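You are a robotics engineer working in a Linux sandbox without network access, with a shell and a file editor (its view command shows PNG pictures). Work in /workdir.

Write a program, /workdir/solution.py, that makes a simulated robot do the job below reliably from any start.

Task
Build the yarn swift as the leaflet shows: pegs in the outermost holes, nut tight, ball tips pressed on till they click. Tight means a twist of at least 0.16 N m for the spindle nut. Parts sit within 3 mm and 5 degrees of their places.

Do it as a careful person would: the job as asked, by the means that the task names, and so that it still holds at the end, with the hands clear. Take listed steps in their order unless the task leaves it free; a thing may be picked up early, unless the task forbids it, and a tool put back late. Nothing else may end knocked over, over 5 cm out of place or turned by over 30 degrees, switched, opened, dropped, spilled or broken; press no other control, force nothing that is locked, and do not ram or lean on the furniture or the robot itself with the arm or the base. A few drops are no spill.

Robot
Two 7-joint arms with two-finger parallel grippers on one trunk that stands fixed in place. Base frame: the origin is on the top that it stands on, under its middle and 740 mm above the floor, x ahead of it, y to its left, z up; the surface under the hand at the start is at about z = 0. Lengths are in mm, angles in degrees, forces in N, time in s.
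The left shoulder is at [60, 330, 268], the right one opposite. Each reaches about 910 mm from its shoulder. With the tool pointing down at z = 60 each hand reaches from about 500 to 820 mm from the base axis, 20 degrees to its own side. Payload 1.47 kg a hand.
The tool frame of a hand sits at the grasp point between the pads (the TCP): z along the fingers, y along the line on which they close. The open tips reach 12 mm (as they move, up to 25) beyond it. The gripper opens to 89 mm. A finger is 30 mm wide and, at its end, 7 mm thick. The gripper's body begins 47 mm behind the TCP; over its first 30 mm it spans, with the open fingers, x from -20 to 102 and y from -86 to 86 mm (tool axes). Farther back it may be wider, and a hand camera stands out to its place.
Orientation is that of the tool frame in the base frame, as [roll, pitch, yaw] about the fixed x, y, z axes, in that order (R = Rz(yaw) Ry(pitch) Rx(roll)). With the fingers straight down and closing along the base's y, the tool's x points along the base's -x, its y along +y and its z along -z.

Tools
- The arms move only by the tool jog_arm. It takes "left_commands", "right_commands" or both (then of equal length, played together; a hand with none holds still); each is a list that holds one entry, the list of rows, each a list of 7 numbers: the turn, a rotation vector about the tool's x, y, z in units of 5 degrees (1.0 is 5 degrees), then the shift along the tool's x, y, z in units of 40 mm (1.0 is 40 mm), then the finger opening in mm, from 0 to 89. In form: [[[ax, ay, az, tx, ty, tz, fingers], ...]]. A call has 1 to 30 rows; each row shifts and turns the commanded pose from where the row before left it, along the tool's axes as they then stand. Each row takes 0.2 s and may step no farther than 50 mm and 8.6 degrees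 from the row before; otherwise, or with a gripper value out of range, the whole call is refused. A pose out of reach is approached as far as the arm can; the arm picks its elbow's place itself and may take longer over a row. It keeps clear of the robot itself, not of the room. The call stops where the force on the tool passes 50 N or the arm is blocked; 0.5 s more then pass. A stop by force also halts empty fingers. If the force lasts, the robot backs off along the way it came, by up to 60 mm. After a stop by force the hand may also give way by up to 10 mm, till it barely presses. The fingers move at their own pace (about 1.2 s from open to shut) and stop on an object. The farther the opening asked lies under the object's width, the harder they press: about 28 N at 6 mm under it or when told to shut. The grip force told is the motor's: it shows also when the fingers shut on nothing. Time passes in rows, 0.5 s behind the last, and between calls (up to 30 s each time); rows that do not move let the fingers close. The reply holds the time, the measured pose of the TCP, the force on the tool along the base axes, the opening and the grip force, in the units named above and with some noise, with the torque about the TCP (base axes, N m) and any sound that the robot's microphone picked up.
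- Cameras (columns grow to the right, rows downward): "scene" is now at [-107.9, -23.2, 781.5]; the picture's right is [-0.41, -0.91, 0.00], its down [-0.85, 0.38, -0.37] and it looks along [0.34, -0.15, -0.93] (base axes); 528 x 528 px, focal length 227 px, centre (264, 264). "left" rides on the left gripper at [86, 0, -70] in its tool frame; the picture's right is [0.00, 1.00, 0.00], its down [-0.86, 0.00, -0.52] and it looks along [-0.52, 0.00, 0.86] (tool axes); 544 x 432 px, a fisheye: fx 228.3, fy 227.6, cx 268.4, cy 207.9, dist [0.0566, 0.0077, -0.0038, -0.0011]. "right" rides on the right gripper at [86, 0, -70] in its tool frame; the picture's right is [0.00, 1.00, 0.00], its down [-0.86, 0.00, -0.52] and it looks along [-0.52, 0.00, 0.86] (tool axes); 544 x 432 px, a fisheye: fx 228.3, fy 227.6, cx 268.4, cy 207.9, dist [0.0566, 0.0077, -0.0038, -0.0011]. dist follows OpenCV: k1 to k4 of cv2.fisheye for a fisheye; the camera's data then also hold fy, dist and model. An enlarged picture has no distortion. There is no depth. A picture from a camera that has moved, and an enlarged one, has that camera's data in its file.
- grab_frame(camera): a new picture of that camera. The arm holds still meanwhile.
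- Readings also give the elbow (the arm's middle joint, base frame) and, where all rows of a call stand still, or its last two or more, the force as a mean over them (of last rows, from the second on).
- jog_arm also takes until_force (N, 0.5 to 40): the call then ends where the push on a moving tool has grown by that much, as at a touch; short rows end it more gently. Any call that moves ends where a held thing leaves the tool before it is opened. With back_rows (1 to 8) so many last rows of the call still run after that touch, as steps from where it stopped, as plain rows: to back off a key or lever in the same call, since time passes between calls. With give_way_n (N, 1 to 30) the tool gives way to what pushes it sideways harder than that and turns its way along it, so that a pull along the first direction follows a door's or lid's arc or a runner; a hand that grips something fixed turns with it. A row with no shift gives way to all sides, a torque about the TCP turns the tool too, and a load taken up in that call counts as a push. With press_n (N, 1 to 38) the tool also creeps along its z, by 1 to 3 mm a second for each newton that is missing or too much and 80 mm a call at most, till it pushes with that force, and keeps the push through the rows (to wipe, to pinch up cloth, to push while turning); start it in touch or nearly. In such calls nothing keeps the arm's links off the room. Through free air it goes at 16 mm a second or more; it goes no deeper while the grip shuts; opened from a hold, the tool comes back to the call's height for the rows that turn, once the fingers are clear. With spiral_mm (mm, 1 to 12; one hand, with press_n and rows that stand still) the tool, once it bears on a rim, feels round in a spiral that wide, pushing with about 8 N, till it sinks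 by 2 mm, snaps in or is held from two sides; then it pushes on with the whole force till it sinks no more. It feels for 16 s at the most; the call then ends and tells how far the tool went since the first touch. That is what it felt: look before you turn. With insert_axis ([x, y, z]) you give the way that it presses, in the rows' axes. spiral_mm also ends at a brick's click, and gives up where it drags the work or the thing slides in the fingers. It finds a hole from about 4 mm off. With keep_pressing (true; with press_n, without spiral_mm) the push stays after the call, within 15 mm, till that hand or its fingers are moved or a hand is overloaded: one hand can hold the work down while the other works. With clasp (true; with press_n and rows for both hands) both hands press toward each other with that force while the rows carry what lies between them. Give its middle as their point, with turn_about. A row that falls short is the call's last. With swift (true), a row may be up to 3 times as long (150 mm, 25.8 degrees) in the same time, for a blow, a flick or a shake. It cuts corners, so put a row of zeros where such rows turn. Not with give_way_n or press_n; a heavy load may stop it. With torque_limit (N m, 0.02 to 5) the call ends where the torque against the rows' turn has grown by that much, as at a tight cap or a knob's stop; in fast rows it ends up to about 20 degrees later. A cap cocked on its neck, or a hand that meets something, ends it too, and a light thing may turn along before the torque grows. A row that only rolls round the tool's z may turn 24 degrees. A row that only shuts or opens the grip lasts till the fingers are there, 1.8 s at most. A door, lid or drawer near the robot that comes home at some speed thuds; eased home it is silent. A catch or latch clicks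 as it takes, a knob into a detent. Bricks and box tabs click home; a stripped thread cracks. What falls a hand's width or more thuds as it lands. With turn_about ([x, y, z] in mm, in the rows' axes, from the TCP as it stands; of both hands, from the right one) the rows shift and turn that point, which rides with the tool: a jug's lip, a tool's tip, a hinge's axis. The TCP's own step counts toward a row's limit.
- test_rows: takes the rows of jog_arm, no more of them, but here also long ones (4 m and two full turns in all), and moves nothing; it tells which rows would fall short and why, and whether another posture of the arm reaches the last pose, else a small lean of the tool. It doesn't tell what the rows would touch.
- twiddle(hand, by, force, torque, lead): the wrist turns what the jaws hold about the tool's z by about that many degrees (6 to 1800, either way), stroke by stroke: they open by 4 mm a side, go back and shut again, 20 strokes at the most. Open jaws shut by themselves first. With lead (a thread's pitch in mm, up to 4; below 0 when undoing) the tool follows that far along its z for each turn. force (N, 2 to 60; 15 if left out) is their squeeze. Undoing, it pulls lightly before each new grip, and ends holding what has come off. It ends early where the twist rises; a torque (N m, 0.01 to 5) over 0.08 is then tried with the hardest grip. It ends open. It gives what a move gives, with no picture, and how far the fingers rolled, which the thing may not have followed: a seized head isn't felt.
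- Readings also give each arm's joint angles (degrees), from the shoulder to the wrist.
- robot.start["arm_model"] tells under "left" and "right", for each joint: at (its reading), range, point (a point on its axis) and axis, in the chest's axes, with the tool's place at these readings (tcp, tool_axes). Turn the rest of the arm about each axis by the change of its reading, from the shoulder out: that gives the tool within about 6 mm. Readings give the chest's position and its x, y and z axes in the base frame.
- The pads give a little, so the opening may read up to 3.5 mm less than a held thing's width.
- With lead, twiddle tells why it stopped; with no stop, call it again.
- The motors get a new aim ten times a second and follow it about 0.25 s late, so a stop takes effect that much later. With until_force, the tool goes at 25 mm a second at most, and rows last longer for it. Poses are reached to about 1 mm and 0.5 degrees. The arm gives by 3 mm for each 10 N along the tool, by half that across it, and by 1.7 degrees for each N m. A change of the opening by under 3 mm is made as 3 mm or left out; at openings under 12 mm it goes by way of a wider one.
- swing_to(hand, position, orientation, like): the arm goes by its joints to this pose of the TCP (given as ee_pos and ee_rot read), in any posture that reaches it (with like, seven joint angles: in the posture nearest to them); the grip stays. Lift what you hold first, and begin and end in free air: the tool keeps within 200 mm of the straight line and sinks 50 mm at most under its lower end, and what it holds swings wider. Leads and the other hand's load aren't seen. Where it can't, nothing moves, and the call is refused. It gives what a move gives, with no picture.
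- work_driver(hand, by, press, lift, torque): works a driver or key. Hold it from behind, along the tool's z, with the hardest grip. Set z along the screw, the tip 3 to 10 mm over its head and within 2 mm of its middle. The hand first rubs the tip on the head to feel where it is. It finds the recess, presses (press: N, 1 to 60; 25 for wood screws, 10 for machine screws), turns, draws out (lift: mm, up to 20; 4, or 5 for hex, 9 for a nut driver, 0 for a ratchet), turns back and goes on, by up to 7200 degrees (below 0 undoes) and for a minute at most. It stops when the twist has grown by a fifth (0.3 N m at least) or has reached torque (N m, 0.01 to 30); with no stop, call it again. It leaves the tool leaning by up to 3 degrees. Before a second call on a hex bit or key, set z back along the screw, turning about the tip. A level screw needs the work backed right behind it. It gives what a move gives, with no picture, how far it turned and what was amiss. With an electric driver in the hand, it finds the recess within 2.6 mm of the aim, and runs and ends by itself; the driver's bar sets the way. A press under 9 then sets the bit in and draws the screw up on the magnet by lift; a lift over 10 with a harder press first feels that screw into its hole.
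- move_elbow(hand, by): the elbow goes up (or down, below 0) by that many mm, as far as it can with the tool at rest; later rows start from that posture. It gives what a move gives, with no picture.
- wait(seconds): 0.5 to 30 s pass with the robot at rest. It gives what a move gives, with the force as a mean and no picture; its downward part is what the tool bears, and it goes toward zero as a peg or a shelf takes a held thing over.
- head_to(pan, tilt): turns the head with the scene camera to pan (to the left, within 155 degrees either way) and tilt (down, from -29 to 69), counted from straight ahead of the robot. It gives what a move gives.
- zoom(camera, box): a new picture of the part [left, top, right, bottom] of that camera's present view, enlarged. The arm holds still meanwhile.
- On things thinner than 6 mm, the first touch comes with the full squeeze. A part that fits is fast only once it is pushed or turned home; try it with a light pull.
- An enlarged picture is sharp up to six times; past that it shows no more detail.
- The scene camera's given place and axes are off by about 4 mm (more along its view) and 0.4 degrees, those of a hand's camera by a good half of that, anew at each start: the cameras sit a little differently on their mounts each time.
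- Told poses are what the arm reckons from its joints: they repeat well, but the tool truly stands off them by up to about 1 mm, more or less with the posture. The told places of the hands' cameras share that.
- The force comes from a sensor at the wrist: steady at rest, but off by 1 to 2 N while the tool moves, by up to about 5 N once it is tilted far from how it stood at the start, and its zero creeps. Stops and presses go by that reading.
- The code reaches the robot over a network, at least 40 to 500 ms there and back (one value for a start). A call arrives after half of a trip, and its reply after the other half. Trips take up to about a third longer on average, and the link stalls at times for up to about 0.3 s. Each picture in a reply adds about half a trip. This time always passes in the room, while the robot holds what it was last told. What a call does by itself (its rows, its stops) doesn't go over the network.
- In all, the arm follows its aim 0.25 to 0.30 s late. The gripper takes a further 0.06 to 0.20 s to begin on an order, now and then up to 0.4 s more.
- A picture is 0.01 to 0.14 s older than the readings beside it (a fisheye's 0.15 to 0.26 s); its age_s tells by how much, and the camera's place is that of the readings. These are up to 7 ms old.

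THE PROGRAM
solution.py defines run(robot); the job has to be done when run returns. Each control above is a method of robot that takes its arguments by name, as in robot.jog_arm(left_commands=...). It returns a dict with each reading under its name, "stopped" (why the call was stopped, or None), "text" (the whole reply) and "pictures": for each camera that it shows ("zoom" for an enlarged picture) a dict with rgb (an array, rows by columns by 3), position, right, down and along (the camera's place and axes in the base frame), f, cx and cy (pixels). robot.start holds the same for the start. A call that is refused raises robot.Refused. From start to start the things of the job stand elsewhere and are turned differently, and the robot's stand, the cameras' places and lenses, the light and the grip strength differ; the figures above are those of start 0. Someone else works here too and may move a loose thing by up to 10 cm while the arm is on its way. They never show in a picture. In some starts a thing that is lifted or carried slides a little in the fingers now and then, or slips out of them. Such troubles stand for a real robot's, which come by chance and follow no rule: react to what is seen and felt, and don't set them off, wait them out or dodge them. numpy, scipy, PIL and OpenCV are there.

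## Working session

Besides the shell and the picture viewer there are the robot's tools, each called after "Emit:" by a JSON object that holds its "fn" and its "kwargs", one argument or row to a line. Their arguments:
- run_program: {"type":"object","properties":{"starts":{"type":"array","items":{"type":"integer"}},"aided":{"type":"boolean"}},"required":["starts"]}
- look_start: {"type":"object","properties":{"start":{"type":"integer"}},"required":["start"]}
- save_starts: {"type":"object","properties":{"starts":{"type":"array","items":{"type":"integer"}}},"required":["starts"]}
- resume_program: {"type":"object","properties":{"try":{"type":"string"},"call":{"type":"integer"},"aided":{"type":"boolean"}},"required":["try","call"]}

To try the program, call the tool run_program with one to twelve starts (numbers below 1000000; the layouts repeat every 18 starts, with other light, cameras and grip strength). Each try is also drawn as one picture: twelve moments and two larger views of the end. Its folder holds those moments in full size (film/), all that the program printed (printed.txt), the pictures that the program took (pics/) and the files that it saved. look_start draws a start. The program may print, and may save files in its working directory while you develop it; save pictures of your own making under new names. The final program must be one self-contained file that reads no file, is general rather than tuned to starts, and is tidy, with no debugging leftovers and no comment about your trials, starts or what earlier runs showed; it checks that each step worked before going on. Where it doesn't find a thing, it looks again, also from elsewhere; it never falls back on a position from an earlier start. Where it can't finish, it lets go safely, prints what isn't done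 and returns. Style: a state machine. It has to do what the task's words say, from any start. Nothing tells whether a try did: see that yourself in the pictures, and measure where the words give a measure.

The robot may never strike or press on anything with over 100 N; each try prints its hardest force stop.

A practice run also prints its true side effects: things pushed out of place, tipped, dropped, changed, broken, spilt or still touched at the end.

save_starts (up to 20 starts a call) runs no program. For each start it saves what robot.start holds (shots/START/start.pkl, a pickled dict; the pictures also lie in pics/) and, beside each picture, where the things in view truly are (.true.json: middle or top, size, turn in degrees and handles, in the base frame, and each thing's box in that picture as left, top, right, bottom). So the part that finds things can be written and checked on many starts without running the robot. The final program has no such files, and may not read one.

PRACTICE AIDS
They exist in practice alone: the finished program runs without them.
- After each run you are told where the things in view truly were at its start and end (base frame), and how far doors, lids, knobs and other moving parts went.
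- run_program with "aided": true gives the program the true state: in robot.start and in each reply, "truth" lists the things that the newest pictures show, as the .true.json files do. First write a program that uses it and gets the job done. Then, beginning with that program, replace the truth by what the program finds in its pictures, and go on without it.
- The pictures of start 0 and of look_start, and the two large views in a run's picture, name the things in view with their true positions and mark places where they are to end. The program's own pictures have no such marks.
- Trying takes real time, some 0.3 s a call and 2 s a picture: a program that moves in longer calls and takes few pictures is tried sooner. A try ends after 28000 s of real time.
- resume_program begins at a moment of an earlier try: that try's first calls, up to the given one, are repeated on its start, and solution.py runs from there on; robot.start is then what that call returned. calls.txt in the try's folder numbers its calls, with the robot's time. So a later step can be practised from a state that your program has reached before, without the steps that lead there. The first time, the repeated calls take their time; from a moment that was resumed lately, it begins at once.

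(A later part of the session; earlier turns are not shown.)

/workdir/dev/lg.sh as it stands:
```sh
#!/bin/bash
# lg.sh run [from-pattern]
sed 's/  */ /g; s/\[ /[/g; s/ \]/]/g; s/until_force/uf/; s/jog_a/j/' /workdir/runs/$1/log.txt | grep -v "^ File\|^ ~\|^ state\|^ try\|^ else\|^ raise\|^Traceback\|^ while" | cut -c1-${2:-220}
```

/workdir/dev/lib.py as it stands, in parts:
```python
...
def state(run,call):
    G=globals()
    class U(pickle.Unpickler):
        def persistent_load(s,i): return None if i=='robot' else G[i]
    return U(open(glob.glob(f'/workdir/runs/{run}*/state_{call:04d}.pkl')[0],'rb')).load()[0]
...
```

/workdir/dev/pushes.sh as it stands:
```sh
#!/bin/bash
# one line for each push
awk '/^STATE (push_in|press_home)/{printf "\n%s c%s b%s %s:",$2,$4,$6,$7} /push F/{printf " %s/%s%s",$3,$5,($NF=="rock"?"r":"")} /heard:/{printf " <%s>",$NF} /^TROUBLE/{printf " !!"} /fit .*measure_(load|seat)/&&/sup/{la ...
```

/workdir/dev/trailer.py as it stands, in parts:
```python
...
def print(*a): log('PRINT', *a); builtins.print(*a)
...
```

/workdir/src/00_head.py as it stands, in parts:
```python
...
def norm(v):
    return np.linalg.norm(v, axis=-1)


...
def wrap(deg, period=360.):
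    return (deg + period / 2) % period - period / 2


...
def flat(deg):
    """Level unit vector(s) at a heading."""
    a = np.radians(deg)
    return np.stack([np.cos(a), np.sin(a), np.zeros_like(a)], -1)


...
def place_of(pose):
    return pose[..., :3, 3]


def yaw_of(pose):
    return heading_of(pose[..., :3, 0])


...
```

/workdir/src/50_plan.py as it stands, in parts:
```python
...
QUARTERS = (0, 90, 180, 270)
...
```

```bash
cd /workdir; dev/lg.sh 035_start21 190 | awk '/STATE screw_down/{exit} {print}' | head -150; dev/pushes.sh 035_start21
```

```text
STATE search call 220 built 7 
 221 335s swing l [455.6 137.4 199.6] [157.9 15.4 24.] F [0.2 0.6 0.] T [-9 7 -3] w 44.0 0.0
 222 338s swing l [184.5 545.7 560.4] [180. 0. 60.] F [-0.1 -0.2 0.] T [2 -1 -1] w 44.0 0.0
 223 339s swing r [310.1 -172.4 430.1] [179.9 -0.1 0.] F [-0.5 -0.3 -0.4] T [7 -9 3] w 88.8 0.0
STATE choose call 224 built 7 
 225 341s swing r [310. -330.2 560.3] [-179.8 -0.2 -0.1] F [-0.1 -0.1 -0.2] T [3 -4 1] w 88.8 0.1
STATE approach call 225 built 7 nut
 226 344s swing l [457. 139.5 289.9] [155.1 15.6 29.3] F [0. 0.4 -0.2] T [-8 4 -1] w 44.0 0.0
 227 347s swing l [63.9 -203. 101.5] [179.9 33. 44.9] F [0.8 0.8 -0.5] T [-12 16 -4] w 44.0 0.0
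 228 348s j l 2 [64.2 -203.7 101.6] [179.9 33. 44.9] F [1.1 0.3 -0.4] T [-8 19 -8] w 44.0 0.0
 fit 1 fit_rest sup 0.45 n 130 at [56.6 -204.1 0.] d [-3.2 3.8 0.] [0. 0. 0.]
 fit 2 fit_rest sup 0.32 n 129 at [57. -196.2 14.7] d [0. 11.7 4.1] [-4.6 0. 0.]
 fit 3 fit_rest sup 0.38 n 129 at [54.3 -205.3 14.7] d [0. 3.9 2.3] [-5.3 0. 0.]
 fit 4 fit_rest sup 0.39 n 129 at [54.6 -206.2 14.7] d [0. 4.1 3.3] [-3.6 0. 0.]
 fit 5 fit_rest sup 0.43 n 129 at [54.5 -206.1 14.7] d [0. 5. 4.5] [-1. 0. 0.]
 fit 6 fit_rest sup 0.39 n 129 at [55.1 -206.9 14.7] d [0. 4.7 5.5] [6. 0. -0.]
 fit 7 fit_rest sup 0.35 n 129 at [56.9 -208.1 14.7] d [0. 2.8 6.1] [3.3 0. -0.]
 fit 8 fit_rest sup 0.28 n 139 at [59.9 -209.4 14.7] d [0. -0. 5.5] [1.9 0. -0.]
 fit 9 fit_rest sup 0.30 n 146 at [58.2 -207.4 14.7] d [0. 1.5 7.9] [4.3 0. -0.]
 fit 10 fit_rest sup 0.20 n 96 at [60.6 -203.2 14.7] d [0. -3. 10.7] [-8.2 0. 0.]
 fit 11 fit_rest sup 0.30 n 137 at [68.5 -209.3 14.7] d [0. -5.1 -0.1] [-0.8 0. 0.]
 fit 12 fit_rest sup 0.33 n 181 at [75.8 -203.5 14.7] d [-0. -11.7 -4.6] [7.2 0. -0.]
 fit 13 fit_rest sup 0.32 n 180 at [73.9 -202.5 14.7] d [-0. -8.8 -5.1] [8.9 0. -0.]
 fit 14 fit_rest sup 0.29 n 188 at [60.4 -201.9 14.7] d [0. -6. 6.5] [-2.3 0. 0.]
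 fit 15 fit_rest sup 0.32 n 185 at [59.6 -204.6 14.7] d [0. -3.3 6.4] [-0.1 0. 0.]
 fit 16 fit_rest sup 0.30 n 182 at [63. -202. 14.7] d [0. -3.6 1.3] [-6.3 0. 0.]
 fit 17 fit_rest sup 0.36 n 184 at [60.4 -198.7 14.7] d [0. -6.1 0.1] [-8.6 0. 0.]
 fit 18 fit_rest sup 0.36 n 184 at [60.5 -198.7 14.7] d [0. -4. -1.3] [6.4 0. -0.]
 fit 19 fit_rest sup 0.31 n 188 at [59.2 -195.3 14.7] d [0. -3.8 -5.] [3.6 0. -0.]
 fit 20 fit_rest sup 0.27 n 180 at [59. -194.1 14.7] d [-0. -0.9 -6.8] [3.3 0. -0.]
 fit 21 fit_rest sup 0.31 n 178 at [59.4 -190.6 14.7] d [-0. 4. -9.8] [1.5 0. -0.]
 fit 22 fit_rest sup 0.32 n 180 at [62.1 -185.1 14.7] d [-0. 13.3 -11.6] [2.7 0. -0.]
 fit 23 fit_rest sup 0.21 n 96 at [66.2 -206.9 14.7] d [0. 5.3 10.8] [-5. 0. 0.]
 fit 24 fit_rest sup 0.30 n 152 at [59.2 -191.1 14.7] d [0. 14.2 -1.9] [2. 0. -0.]
 fit 25 fit_rest sup 0.30 n 146 at [54.1 -199.5 14.7] d [0. 6.7 -0.8] [4.2 0. -0.]
 fit 26 fit_rest sup 0.67 n 188 at [54.1 -207. 14.] d [5.8 0.9 0.] [0. 0. 0.]
STATE choose call 229 built 7 nut
STATE approach call 229 built 7 nut
 230 355s swing l [67.2 -109.3 200.1] [179.9 -62.1 -149.9] F [1.9 0.3 -0.6] T [-9 26 -15] w 44.0 0.0
 231 356s swing l [68.6 -198.9 95.4] [179.7 -62.1 -149.8] F [1.9 0.1 -0.6] T [-8 26 -16] w 44.0 0.2
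 232 358s j l 2 [68.6 -198.6 96.4] [179.8 -62.1 -149.8] F [2.1 0.5 -0.5] T [-10 26 -15] w 44.0 0.0
 fit 27 fit_rest sup 0.50 n 148 at [54.5 -206.4 0.] d [0.4 0.6 0.] [0. 0. 0.]
 fit 28 fit_rest sup 0.29 n 153 at [45. -206.5 14.7] d [0. 0.6 -2.1] [-4.4 0. 0.]
 fit 29 fit_rest sup 0.24 n 153 at [47.7 -209.4 14.7] d [0. -0.7 0.2] [-1.7 0. 0.]
 fit 30 fit_rest sup 0.27 n 154 at [46.4 -210.6 14.7] d [0. 0.7 -1.5] [2.9 0. -0.]
 fit 31 fit_rest sup 0.26 n 153 at [48.9 -213.9 14.7] d [0. -1.2 -1.5] [-3. 0. 0.]
 fit 32 fit_rest sup 0.23 n 153 at [52.2 -213.8 14.7] d [0. -1.7 0.2] [1.1 0. -0.]
 fit 33 fit_rest sup 0.24 n 154 at [52.5 -216. 14.7] d [0. -0.8 -2.1] [6.1 0. -0.]
 fit 34 fit_rest sup 0.18 n 154 at [60.4 -207.5 14.7] d [0. -6.3 6.5] [-4.2 0. 0.]
 fit 35 fit_rest sup 0.10 n 96 at [54.5 -206.7 14.7] d [0. -0.5 7.2] [-3. 0. 0.]
 fit 36 fit_rest sup 0.27 n 183 at [53.9 -196.9 14.7] d [0. -4.9 15.8] [4. 0. -0.]
 fit 37 fit_rest sup 0.25 n 135 at [65.9 -213. 14.7] d [-0. -4.2 -5.6] [-2.5 0. 0.]
 fit 38 fit_rest sup 0.29 n 183 at [66.8 -212.5 14.7] d [-0. -1.6 -6.8] [-0.7 0. 0.]
 fit 39 fit_rest sup 0.22 n 183 at [67.8 -208.7 14.7] d [-0. -1.9 -6.7] [5. 0. -0.]
 fit 40 fit_rest sup 0.26 n 183 at [68.3 -206.2 14.7] d [-0. -0.8 -7.2] [3.5 0. -0.]
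 fit 41 fit_rest sup 0.22 n 182 at [68.5 -202.4 14.7] d [-0. -0.8 -8.1] [-2.6 0. 0.]
 fit 42 fit_rest sup 0.30 n 183 at [68.2 -202.4 14.7] d [-0. 3.1 -7.6] [-0. 0. 0.]
 fit 43 fit_rest sup 0.24 n 182 at [65. -197.3 14.7] d [0. 0.8 -7.6] [-1.1 0. 0.]
 fit 44 fit_rest sup 0.25 n 182 at [62.8 -194.5 14.7] d [0. 1.3 -8.2] [-0.2 0. 0.]
 fit 45 fit_rest sup 0.22 n 184 at [62.2 -194.3 14.7] d [-0. 4.6 -7.4] [0.5 0. -0.]
 fit 46 fit_rest sup 0.28 n 183 at [52. -193.9 14.7] d [-0. -2. -6.1] [-3.9 0. 0.]
 fit 47 fit_rest sup 0.17 n 135 at [52. -193.3 14.7] d [-0. 1.6 -6.7] [1.3 0. -0.]
 fit 48 fit_rest sup 0.25 n 95 at [47.6 -196.1 14.7] d [0. -0.1 -5.7] [3.6 0. -0.]
 fit 49 fit_rest sup 0.10 n 95 at [53.4 -205.5 14.7] d [0. 0.6 5.4] [9.3 0. -0.]
 fit 50 fit_rest sup 0.23 n 153 at [54. -206.6 14.7] d [0. 0.3 6.7] [1.2 0. -0.]
 fit 51 fit_rest sup 0.24 n 154 at [45.5 -201.6 14.7] d [0. 3. -2.6] [3.8 0. -0.]
 fit 52 fit_rest sup 0.56 n 163 at [54.4 -206.4 14.] d [-0.3 0.6 0.] [0. 0. 0.]
STATE pick call 233 built 7 nut
 234 361s j l 1 [69.3 -198.6 71.6] [179.8 -62.1 -149.8] F [2.2 0.9 -0.4] T [-11 24 -10] w 44.0 0.0
 235 363s j l 6 {'uf': 8} [69.5 -198.3 35.9] [179.8 -62.1 -149.8] F [2.1 0.5 -0.2] T [-7 22 -13] w 44.0 0.1
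 236 364s j l 1 [69.4 -198.3 37.9] [179.8 -62.1 -149.8] F [2. 0.2 -0.7] T [-9 27 -16] w 44.0 0.1
 237 365s j l 2 [69.5 -198.4 30.1] [179.8 -62.1 -149.8] F [2.1 0.3 -0.5] T [-9 26 -15] w 44.0 0.0
 238 366s j l 1 [68. -197.8 38.] [179.7 -62. -149.7] F [1.7 0.5 -0.4] T [-9 23 -11] w 44.0 0.0
 239 367s j l 2 [68.1 -198.1 30.9] [179.8 -62.1 -149.8] F [1.8 0.5 -0.2] T [-8 19 -11] w 44.0 0.1
 240 368s j l 1 [69. -196.7 37.5] [179.7 -62. -149.7] F [1.6 0.3 -0.6] T [-9 23 -14] w 44.0 0.1
 241 369s j l 2 [69.4 -197.9 30.1] [179.8 -62.1 -149.8] F [1.8 0.3 -0.3] T [-7 21 -15] w 44.0 0.0
 242 370s j l 2 [69.3 -197.9 26.4] [179.8 -62.1 -149.8] F [2.2 0.5 -0.5] T [-10 26 -14] w 44.0 0.1
 243 371s j l 2 [69.3 -197.8 26.4] [179.8 -62.1 -149.8] F [2. 0.5 -0.4] T [-10 25 -15] w 30.0 28.1
 244 373s j l 6 [69.1 -197. 50.] [179.7 -62.1 -149.7] F [1.8 0.6 -0.9] T [-9 22 -11] w 30.0 27.4
 245 375s j l 4 [69.4 -197.1 95.9] [179.8 -62. -149.8] F [2.2 0.5 -1.] T [-9 26 -15] w 30.0 28.1
STATE bring call 245 built 7 nut
 246 376s swing l [68. -108.9 199.4] [179.7 -62. -149.7] F [2.1 0.4 -1.] T [-8 24 -14] w 30.0 27.6
 247 swing_to REFUSED it found no way there; nothing moved
 248 377s j l 2 [67.8 -111.1 191.8] [164.6 -59. -132.4] F [2. 0.4 -1.3] T [-11 28 -14] w 30.0 27.9
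 249 378s j l 2 [67.7 -113.5 185.2] [153.4 -53.9 -119.1] F [2.2 0.6 -1.] T [-9 27 -12] w 30.0 27.6
 250 379s j l 2 [67.3 -116.2 177.7] [145.2 -47.8 -107.8] F [2. 0.4 -1.] T [-8 25 -14] w 30.0 28.1
 251 380s j l 2 [67.6 -118.8 171.6] [140.4 -41.2 -99.7] F [1.8 0.4 -0.9] T [-9 24 -10] w 30.0 27.5
 252 381s j l 2 [67.4 -121.9 164.8] [137.1 -34.4 -92.7] F [1.9 0.5 -1.2] T [-12 27 -11] w 30.0 27.6
 253 382s j l 2 [67.6 -124.5 158.2] [135.2 -27.7 -86.5] F [1.9 0.6 -1.1] T [-11 27 -10] w 30.0 28.3
 254 383s j l 2 [68.2 -127.5 151.9] [133.9 -20.6 -80.3] F [1.6 0.5 -0.9] T [-10 23 -8] w 30.0 27.7
 255 384s j l 2 [67.6 -131.5 146.9] [134.1 -14. -74.7] F [1.6 0.1 -1.] T [-7 26 -13] w 30.0 27.7
 256 386s j l 2 [68.2 -134.1 141.5] [134.3 -7.9 -68.9] F [1.8 0.7 -1.1] T [-15 27 -5] w 30.0 28.1
 257 387s j l 2 [68.8 -137.4 135.6] [135.4 -1.8 -63.] F [1.6 0.4 -1.] T [-8 24 -9] w 30.0 28.2
 258 388s j l 2 [68.3 -141.3 130.4] [137.2 3.7 -56.5] F [1.5 0.7 -1.1] T [-13 25 -7] w 30.0 28.2
 259 389s j l 2 [67.8 -144.8 125.7] [139.7 9.1 -50.1] F [1.6 0.4 -1.1] T [-10 25 -8] w 30.0 28.3
 260 390s j l 2 [67.9 -149.1 121.4] [142.7 13.5 -43.] F [1.3 0.4 -1.] T [-9 21 -6] w 30.0 28.4
 261 391s j l 2 [67.4 -152.6 117.2] [145.7 17.5 -35.4] F [1. 0.7 -0.9] T [-12 18 -4] w 30.0 27.8
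 262 392s j l 2 [66.8 -157.6 113.2] [149.1 21.1 -27.4] F [1.4 0.6 -1.2] T [-13 25 -6] w 30.0 27.9
 263 393s j l 2 [66.5 -161.8 109.1] [153. 23.5 -18.9] F [1.3 0.6 -1.2] T [-12 22 -6] w 30.0 28.0
 264 394s j l 2 [66.1 -166.4 105.9] [157.1 26. -10.1] F [1.2 0.3 -1.2] T [-10 19 -7] w 30.0 27.7
 265 395s j l 2 [64.9 -171.6 103.3] [161.4 27.2 -0.7] F [0.9 0.6 -1.1] T [-11 17 -3] w 30.0 27.9
 266 396s j l 2 [64.5 -176.6 99.5] [165.6 28.4 8.3] F [1.1 0.4 -1.5] T [-10 21 -5] w 30.0 28.0
 267 397s j l 2 [62.2 -181.9 97.5] [169.7 28.6 17.6] F [0.9 0.6 -1.] T [-11 16 -4] w 30.0 28.0
 268 398s j l 2 [60.2 -187.1 95.3] [173.2 28.9 26.6] F [0.9 0.7 -1.1] T [-13 16 -3] w 30.0 28.0
 269 400s j l 2 [58.6 -192.2 92.7] [176.9 28.3 35.9] F [1. 0.3 -1.] T [-8 18 -7] w 30.0 27.9
 270 401s j l 2 [55.6 -197.9 91.6] [-180. 27.8 45.1] F [0.7 0.6 -1.1] T [-10 14 -4] w 30.0 28.7
STATE set_down call 270 built 7 nut
 271 402s j l 2 [55.9 -197.8 56.1] [-180. 27.8 45.] F [0.8 0.4 -0.9] T [-7 15 -4] w 30.0 28.1
 272 403s j l 5 {'uf': 5} [56.1 -198.3 38.3] [-180. 27.8 45.] F [0.8 0.4 -1.] T [-9 17 -5] w 30.0 27.9
 273 406s j l 11 {'uf': 3.0} [55.9 -198.4 30.9] [179.9 27.9 45.] F [1. 0.4 -0.4] T [-13 20 -5] w 30.0 27.6 stopped in row 11 (lef
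 274 408s j l 2 [55.9 -198.4 30.8] [179.9 27.9 45.] F [0.9 0.4 -0.7] T [-10 19 -6] w 42.8 0.1
 275 409s j l 9 [55.8 -198.4 100.4] [179.9 27.8 45.] F [0.8 0.6 -0.3] T [-11 15 -4] w 42.8 0.1 left hand out of reach, approached as far as the arm can: row 5 (row 5: the arm would meet the 
TROUBLE the left hand was stopped: fell short
PRINT the left hand was stopped: fell short
STATE recover call 275 built 7 nut
 276 410s j l 1 [55.6 -198.4 100.] [179.9 27.8 45.] F [1. 0.5 -0.6] T [-10 19 -6] w 42.8 0.0
STATE search call 276 built 7 
 277 413s swing l [462.3 150.9 289.9] [159.9 13.2 34.4] F [0.2 0.6 -0.5] T [-12 5 -3] w 42.8 0.1
 278 416s swing l [185.7 547. 560.2] [180. 0. 59.8] F [0. 0.4 -0.8] T [-6 -1 0] w 42.8 0.1
 279 418s swing r [309.8 -207.1 429.7] [179.9 -0.1 -0.1] F [-0.5 -0.2 0.1] T [5 -11 3] w 88.8 0.1
STATE choose call 280 built 7 
 281 419s swing r [310.3 -330.1 560.4] [-179.7 -0.3 -0.1] F [-0.2 0.1 -0.3] T [0 -7 3] w 88.8 0.0
STATE approach call 281 built 7 nut
 282 422s swing r [272.6 -64.3 289.4] [179.8 16.5 52.3] F [0.3 -0.5 -0.6] T [9 0 0] w 88.8 0.0
 283 424s swing r [34.9 -208.9 101.7] [-180. 33.1 105.4] F [0.5 0.2 -0.9] T [-6 -3 -4] w 88.8 0.1
 284 426s j r 2 [35.1 -208.5 101.8] [-179.9 33.1 104.9] F [0.5 -0.1 -0.9] T [-3 -4 -3] w 44.0 0.0
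 fit 53 fit_rest sup 0.33 n 129 at [42.6 -222.1 0.] d [6.2 -7.5 0.] [0. 0. 0.]
 fit 54 fit_rest sup 0.30 n 180 at [44.5 -205.6 14.7] d [0. 9.1 15.] [-4.2 0. 0.]
 fit 55 fit_rest sup 0.33 n 96 at [31.2 -209.6 14.7] d [0. 6.3 3.3] [-6. 0. 0.]
 fit 56 fit_rest sup 0.51 n 152 at [34.7 -216.3 14.7] d [0. -0.5 4.7] [-12. 0. 0.]
 fit 57 fit_rest sup 0.54 n 147 at [35.8 -216.3 14.7] d [0. -0.7 5.4] [-1.5 0. 0.]
 fit 58 fit_rest sup 0.53 n 146 at [36.8 -216. 14.7] d [0. -1. 6.] [9.5 0. -0.]
 fit 59 fit_rest sup 0.39 n 129 at [36.5 -225.6 14.7] d [0. -2.8 -3.5] [8.6 0. -0.]
 fit 60 fit_rest sup 0.33 n 129 at [44.4 -216.4 14.7] d [0. -8. 5.3] [-10.1 0. 0.]
 fit 61 fit_rest sup 0.30 n 129 at [49.2 -214.2 14.7] d [0. -12.4 4.1] [-13.2 0. 0.]
 fit 62 fit_rest sup 0.29 n 129 at [42.1 -220.9 14.7] d [-0. -1.7 -1.2] [5.6 0. -0.]
 fit 63 fit_rest sup 0.38 n 129 at [48.5 -223.5 14.7] d [-0. -2.3 -7.8] [-7.7 0. 0.]
 fit 64 fit_rest sup 0.40 n 129 at [48.6 -223.4 14.7] d [-0. 1.5 -7.8] [7. 0. -0.]
 fit 65 fit_rest sup 0.41 n 144 at [46.9 -213.8 14.7] d [0. -3.5 -2.9] [2.4 0. -0.]
 fit 66 fit_rest sup 0.28 n 154 at [50.3 -209.5 14.7] d [-0. -5.1 -6.9] [-4.3 0. 0.]
 fit 67 fit_rest sup 0.33 n 153 at [53.1 -207.7 14.7] d [-0. -2.5 -10.9] [-0.2 0. 0.]
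 fit 68 fit_rest sup 0.46 n 183 at [47.4 -205.7 14.7] d [-0. -2.3 -7.] [-3.5 0. 0.]
 fit 69 fit_rest sup 0.65 n 178 at [48.1 -203.2 14.7] d [-0. 0.1 -9.3] [-0.6 0. 0.]
 fit 70 fit_rest sup 0.67 n 178 at [48.1 -203.2 14.7] d [0. 4.3 -8.7] [14.3 0. -0.]
 fit 71 fit_rest sup 0.31 n 187 at [44.3 -206.6 14.7] d [-0. 5.5 -2.9] [-1.2 0. 0.]
 fit 72 fit_rest sup 0.30 n 184 at [40.3 -213. 14.7] d [0. 3.8 5.3] [1.7 0. -0.]
 fit 73 fit_rest sup 0.38 n 182 at [40.5 -211.3 14.7] d [0. 4.8 4.8] [0.6 0. -0.]
 fit 74 fit_rest sup 0.37 n 182 at [40.4 -211.3 14.7] d [0. 5.1 6.1] [14.5 0. -0.]
 fit 75 fit_rest sup 0.29 n 185 at [40.9 -213.5 14.7] d [0. 4. 9.3] [1. 0. -0.]
 fit 76 fit_rest sup 0.35 n 189 at [35.1 -214.5 14.7] d [0. -0.6 5.7] [0.4 0. -0.]
 !!
push_in c383 b8 peg: 0.6/15.2 1.8/11.4 3.7/9.4 4.2/7.3 4.2/6.0 4.4/3.9
press_home c398 b8 peg: -0.1/7.8 1.4/4.8 4.1/3.8 4.2/0.8 5.5/0.2 8.3/0.1 11.6/-0.0 14.5/-0.2 17.9/0.2 19.3/-0.2
push_in c438 b9 peg: 0.8/15.5 3.7/13.1 5.4/12.1 5.8/10.9 6.7/10.9 7.4/10.3 9.4/9.2 10.4/8.2 11.6/7.6 12.5/7.1 12.3/5.8 12.2/4.7 12.3/4.3 12.2/2.4
press_home c459 b9 peg: 0.6/9.2 1.3/4.6 3.5/4.0 5.4/3.2 8.4/2.6 11.7/2.4 12.9/-0.7 15.9/-0.8 17.5/-1.3 18.6/-1.3
push_in c497 b10 peg: 1.1/15.4 2.6/12.6 3.5/11.1 5.2/9.8 5.8/8.6 6.1/8.3 6.7/7.7 7.1/7.2 8.2/6.4 8.9/5.0 9.0/3.3
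press_home c515 b10 peg: 0.4/9.0 3.1/6.1 4.4/5.1 6.9/4.6 9.2/3.1 9.2/-0.0 10.1/-1.4 11.8/-1.7 14.3/-2.4 16.9/-2.7 18.5/-2.9
push_in c555 b11 peg: 0.9/15.3 3.2/12.1 4.8/10.1 5.5/9.0 6.4/8.1 6.6/7.5 7.5/6.2 8.5/4.8 8.7/3.0
press_home c569 b11 peg: 0.5/8.6 3.5/5.7 6.4/4.3 8.5/2.9 8.5/-0.7 10.0/-1.6 12.8/-2.2 16.5/-2.5 19.0/-2.7
push_in c610 b12 ball: 0.4/12.1 1.9/9.0 2.8/7.6 3.2/7.2 3.4/6.8 4.0/5.8
press_home c621 b12 ball: 0.5/8.5 3.8/6.0 5.8/4.8 7.4/3.8 9.6/2.8 <snap> 9.7/-0.4
push_in c659 b13 ball: 0.5/11.9 2.4/9.3 3.1/8.5 3.6/7.2 4.1/6.8 4.8/6.2 5.9/5.7
press_home c671 b13 ball: 0.6/8.1 2.5/4.9 5.4/4.0 8.0/2.8 9.6/2.0 <snap> 9.5/-1.7
push_in c709 b14 ball: 0.4/11.8 1.9/9.1 2.5/8.2 3.1/7.2 3.4/6.2 4.1/5.7
press_home c722 b14 ball: 0.2/8.6 2.5/6.0 4.3/4.3 5.8/3.4 7.4/1.8 <snap> 7.1/-1.3 !!
push_in c769 b15 ball: 0.6/12.3 2.4/9.3 2.8/8.3 3.5/7.1 4.3/7.1 5.7/6.5 6.4/5.9
press_home c781 b15 ball: 1.2/8.5 2.8/4.7 2.9/1.4 4.4/0.1 -1.0/-6.0 !! !! !! !! !! !! !! !! !!
```

View /workdir/runs/035_start21/film.png

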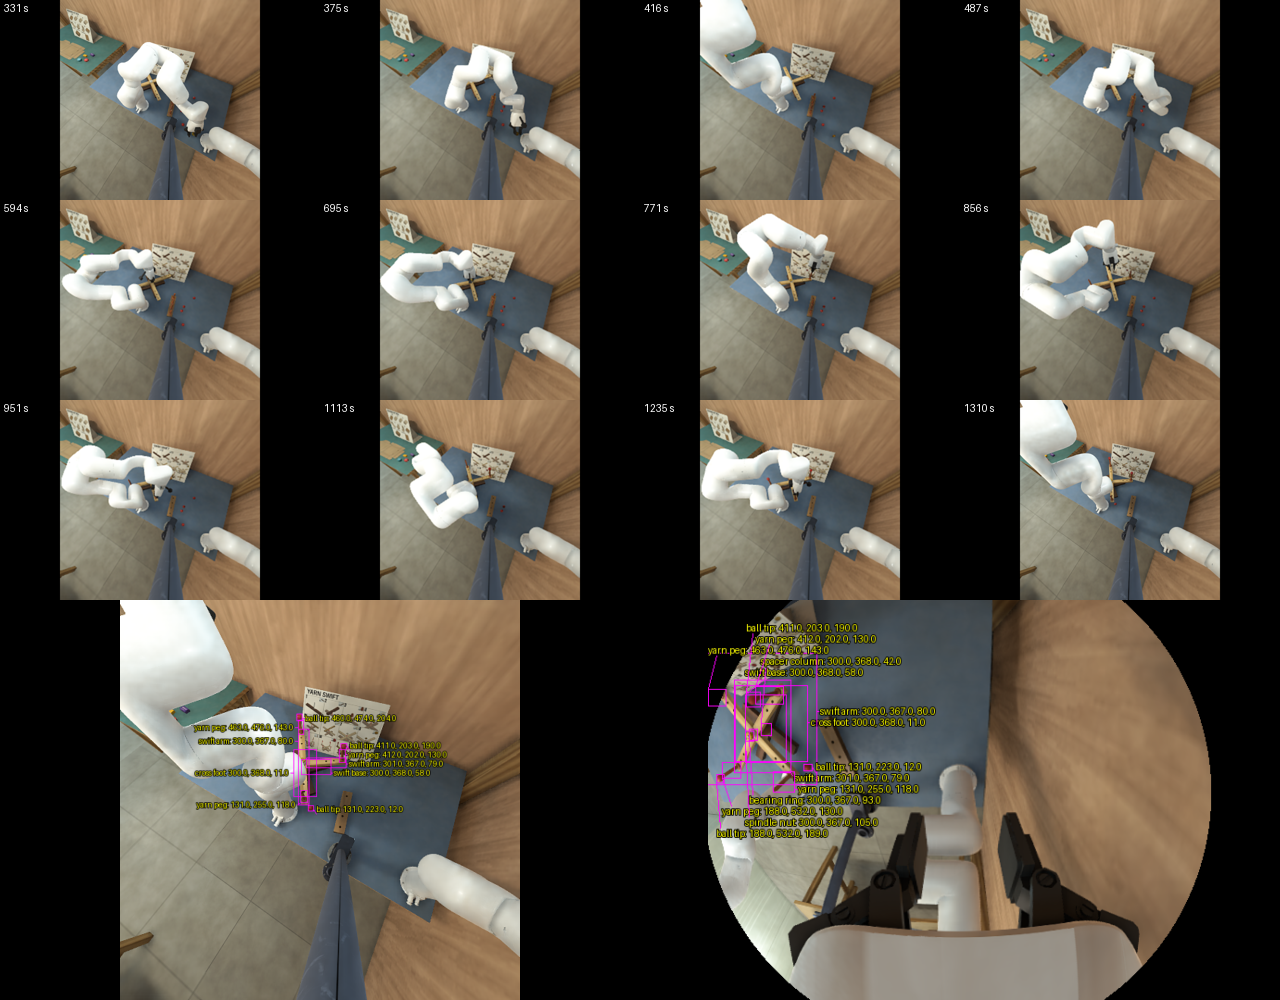

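```bash
cd /workdir && dev/lg.sh 035_start21 200 | grep -v "fit_rest" | sed -n '/STATE bring call 7[5-9][0-9] built 15/,$p' | head -90; python3 - <<'EOF'
exec(open('dev/lib.py').read())
run='035_start21'; last=None
for f in sorted(glob.glob(f'runs/{run}/state_*.pkl')):
    j=state(run,int(f[-8:-4])); a=j.built[4].pose; ends=place_of(a)+200*flat(yaw_of(a)+np.array(QUARTERS))
    v=(len(j.built),round(float(wrap(yaw_of(a)-yaw_of(j.site),180))),round(norm((ends-j.worker.chain.shoulder)[:,:2]).min()))
    if v!=last: print(f[-8:-4],v,end='; ')
    last=v
EOF
```

```text
STATE bring call 766 built 15 ball
 767 1232s swing l [154.2 234.9 266.2] [179.8 11.8 -49.2] F [0.6 0.9 -0.6] T [-12 10 3] w 26.8 28.0
 fit 262 measure_load sup 0.87 n 60 at [151.6 238. 236.8] d [-0. 0.5 -0.7] [0. 0. 0.]
 fit 263 measure_seat sup 0.96 n 68 at [155.5 231.1 88.] d [8.7 0.9 0.] [0. 0. 0.]
STATE push_in call 769 built 15 ball
 770 1234s j l 2 [158.1 228.3 227.6] [179.9 11.8 -49.2] F [0.4 0.8 -0.5] T [-10 9 2] w 26.8 27.9
 771 1235s j l 2 [158.2 228.2 220.1] [179.9 11.8 -49.2] F [0.3 0.8 -0.5] T [-12 6 2] w 26.8 27.6
 772 1236s j l 4 [158.3 228.2 216.5] [179.9 11.8 -49.2] F [0.4 1. -0.4] T [-14 6 2] w 26.8 28.1
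 773 1239s j l 10 [150.3 221. 202.3] [-175.7 12.2 -47.8] F [0.6 0.7 0.2] T [-6 5 2] w 26.8 27.7
 push F 0.6 h 12.3 [1. 1.9] 
 774 1240s j l 2 [149.2 218.8 198.4] [-174.8 12.5 -47.6] F [0.4 0.7 2.] T [-9 6 2] w 26.8 27.8
 push F 2.4 h 9.3 [0. -0.2] 
 775 1241s j l 2 [149.1 218.5 197.2] [-174.9 12.5 -47.6] F [0.2 0.5 2.4] T [-9 9 3] w 26.8 28.0
 push F 2.8 h 8.3 [-0.1 -0.5] 
 776 1242s j l 2 [148.8 218.2 195.7] [-174.6 12.4 -47.8] F [0.3 0.9 3.1] T [-8 7 2] w 26.8 28.3
 push F 3.5 h 7.1 [-0.3 -0.8] 
 777 1243s j l 2 [149.3 218.8 195.5] [-174.7 12.3 -47.8] F [-0.3 0.2 3.9] T [-12 9 3] w 26.8 28.1
 push F 4.3 h 7.1 [0.3 -0.] 
 778 1244s j l 2 [149.2 218.6 194.4] [-174.7 12.3 -47.8] F [-0.3 0.3 5.3] T [-11 4 2] w 26.8 27.9
 push F 5.7 h 6.5 [0.4 -0.] 
 779 1245s j l 2 [148.5 218.2 193.5] [-174.1 12.1 -47.7] F [0.1 0.5 6.] T [-10 7 2] w 26.8 27.8
 push F 6.4 h 5.9 [-0.2 -0.4] 
 780 1248s j l 12 [158. 228.4 212.8] [179.9 12.2 -49.] F [0.7 0.9 -0.3] T [-13 12 2] w 26.8 27.2
 fit 264 measure_load sup 0.88 n 60 at [155.4 231.7 183.6] d [0. 0.1 0.2] [0. 0. 0.]
STATE press_home call 781 built 15 ball
 782 1250s j l 2 [157.9 228.4 212.7] [179.9 12.2 -49.] F [0.5 1.1 -0.5] T [-16 9 2] w 39.6 0.0
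 783 1251s j l 3 [157.9 228.1 251.8] [179.9 12.2 -49.] F [0.5 0.8 -0.6] T [-11 8 2] w 39.6 0.0
 784 1253s j l 2 [158. 228. 251.8] [179.9 12.2 -49.] F [0.7 0.9 -0.9] T [-12 12 2] w 0.0 22.8
 785 1254s j l 1 [159.4 226.3 245.3] [-180. 15. -49.] F [0.8 0.8 -0.3] T [-12 12 3] w 0.0 22.6
 786 1255s j l 2 [159.4 226.4 237.3] [-180. 15. -49.] F [0.8 1.2 -0.3] T [-17 12 5] w 0.0 22.8
 787 1257s j l 7 [159.7 226. 230.3] [-180. 15. -49.] F [0.7 0.8 0.2] T [-13 9 3] w 0.0 22.8
 788 1260s j l 10 [151.5 218.2 216.3] [-175.5 15.6 -47.8] F [0.6 0.7 1.4] T [-13 9 4] w 0.0 22.1
 push F 1.2 h 8.5 [1.6 1.7] 
 789 1261s j l 2 [149.8 216. 211.6] [-174.7 15.4 -47.6] F [0.9 0.1 3.] T [-6 10 2] w 0.0 21.7
 push F 2.8 h 4.7 [-0.1 -0.4] 
 790 1262s j l 2 [149.8 216.1 208.3] [-174.7 15.4 -47.6] F [0.7 0. 3.1] T [-6 11 3] w 0.0 22.1
 push F 2.9 h 1.4 [-0.2 -0.5] 
 791 1263s j l 2 [150.4 216.6 206.5] [-174.7 15.5 -47.6] F [0.2 0. 4.6] T [-5 10 3] w 0.0 22.1
 push F 4.4 h 0.1 [0.5 0.2] 
 792 1264s j l 2 [149.7 216.8 202.3] [-174.2 15.5 -47.4] F [0.4 0.8 -0.8] T [-7 6 1] w 0.0 22.7
 push F -1.0 h -6.0 [-1.5 -1.] 
 793 1267s j l 12 [160.5 227.4 218.5] [179.9 15. -49.] F [0.3 0.8 -0.3] T [-12 5 2] w 0.0 22.8
 794 1268s j l 3 [160.3 227.6 248.5] [180. 15. -49.] F [0.3 1. -0.3] T [-14 5 2] w 0.0 22.7
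TROUBLE the ball does not go home
PRINT the ball does not go home
STATE recover call 794 built 15 ball
 795 1270s j l 2 [160.3 227.6 248.2] [180. 15. -49.] F [0.6 0.9 -0.6] T [-11 10 3] w 42.0 0.1
 796 1271s j l 4 [160.3 227.5 266.7] [180. 15. -49.] F [0.5 0.6 -0.5] T [-8 9 1] w 42.0 0.2
STATE check call 796 built 15 ball
 797 1272s j l 2 [160.3 227.4 266.6] [180. 15. -49.] F [0.8 0.4 -0.5] T [-5 13 2] w 39.2 0.0
 798 1274s j l 2 [160.6 227. 251.3] [180. 15.1 -49.] F [0.7 0.7 -0.5] T [-10 12 3] w 39.2 0.0
 fit 265 check sup 0.24 n 78 at [159.2 233.7 187.2] d [0.5 4.4 4.7] [0. 0. 0.]
 800 1276s j l 5 [160.4 226.7 251.1] [171.3 12.2 -84.8] F [0.5 0.7 -0.6] T [-9 8 1] w 39.2 0.0
 fit 266 check sup 0.23 n 74 at [161.6 224.1 180.8] d [9.3 -0. -1.7] [0. 0. 0.]
TROUBLE the ball is not in its place
PRINT the ball is not in its place
STATE recover call 801 built 15 ball
 802 1277s j l 3 [159.9 227.4 266.8] [171.4 12.2 -84.7] F [0.4 0.7 -0.5] T [-10 7 2] w 39.2 0.0
STATE search call 802 built 15 
 803 1279s swing l [310.5 231.3 430.3] [-179.9 -0.1 0.3] F [0. 0.8 -0.2] T [-10 1 0] w 39.2 0.1
STATE choose call 804 built 15 
 805 1281s swing l [310. 417.7 500.1] [-179.8 0. 30.3] F [-0.1 0.9 -0.4] T [-14 -2 0] w 39.2 0.0
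 806 1283s swing l [184.8 546.5 560.5] [179.9 -0.2 60.] F [0.2 1. -0.1] T [-16 5 -1] w 39.2 0.0
TROUBLE the ball cannot be brought to its place
PRINT the ball cannot be brought to its place
STATE recover call 806 built 15 
 807 1286s j l 1 [185.2 546.3 560.3] [180. -0.1 59.9] F [0. 1. -0.4] T [-14 1 0] w 39.2 0.1
STATE choose call 807 built 15 
TROUBLE the ball cannot be brought to its place
PRINT the ball cannot be brought to its place
STATE recover call 807 built 15 
 808 1290s j l 1 [185.2 546.3 560.3] [180. -0.1 59.9] F [0. 0.9 -0.3] T [-14 1 0] w 39.2 0.1
STATE choose call 808 built 15 
TROUBLE the ball cannot be brought to its place
PRINT the ball cannot be brought to its place
STATE recover call 808 built 15 
 809 1294s j l 1 [185.2 546.3 560.3] [180. -0.1 59.9] F [0.2 1. -0.2] T [-15 3 -1] w 39.2 0.1
STATE choose call 809 built 15 
TROUBLE the ball cannot be brought to its place
PRINT the ball cannot be brought to its place
STATE recover call 809 built 15 
 810 1297s j l 1 [185.2 546.3 560.3] [180. -0.1 59.9] F [0.2 1. 0.1] T [-15 4 0] w 39.2 0.0
STATE choose call 810 built 15 
TROUBLE the ball cannot be brought to its place
PRINT the ball cannot be brought to its place
STATE recover call 810 built 15 
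 811 1301s j l 1 [185.2 546.3 560.3] [180. -0.1 59.9] F [0.3 0.8 0.] T [-13 6 0] w 39.2 0.0
STATE choose call 811 built 15 
TROUBLE the ball cannot be brought to its place
PRINT the ball cannot be brought to its place
0220 (7, -1, 168); 0365 (8, -1, 168); 0368 (8, -10, 138); 0383 (8, -9, 139); 0421 (9, -9, 139); 0438 (9, -10, 135); 0480 (10, -10, 135); 0497 (10, -10, 137); 0539 (11, -10, 137); 0555 (11, -8, 143); 0591 (12, -8, 143); 0610 (12, -9, 139); 0642 (13, -9, 139); 0659 (13, -11, 133); 0690 (14, -11, 133); 0709 (14, -11, 135); 0743 (15, -11, 135); 0769 (15, -8, 143); 
```

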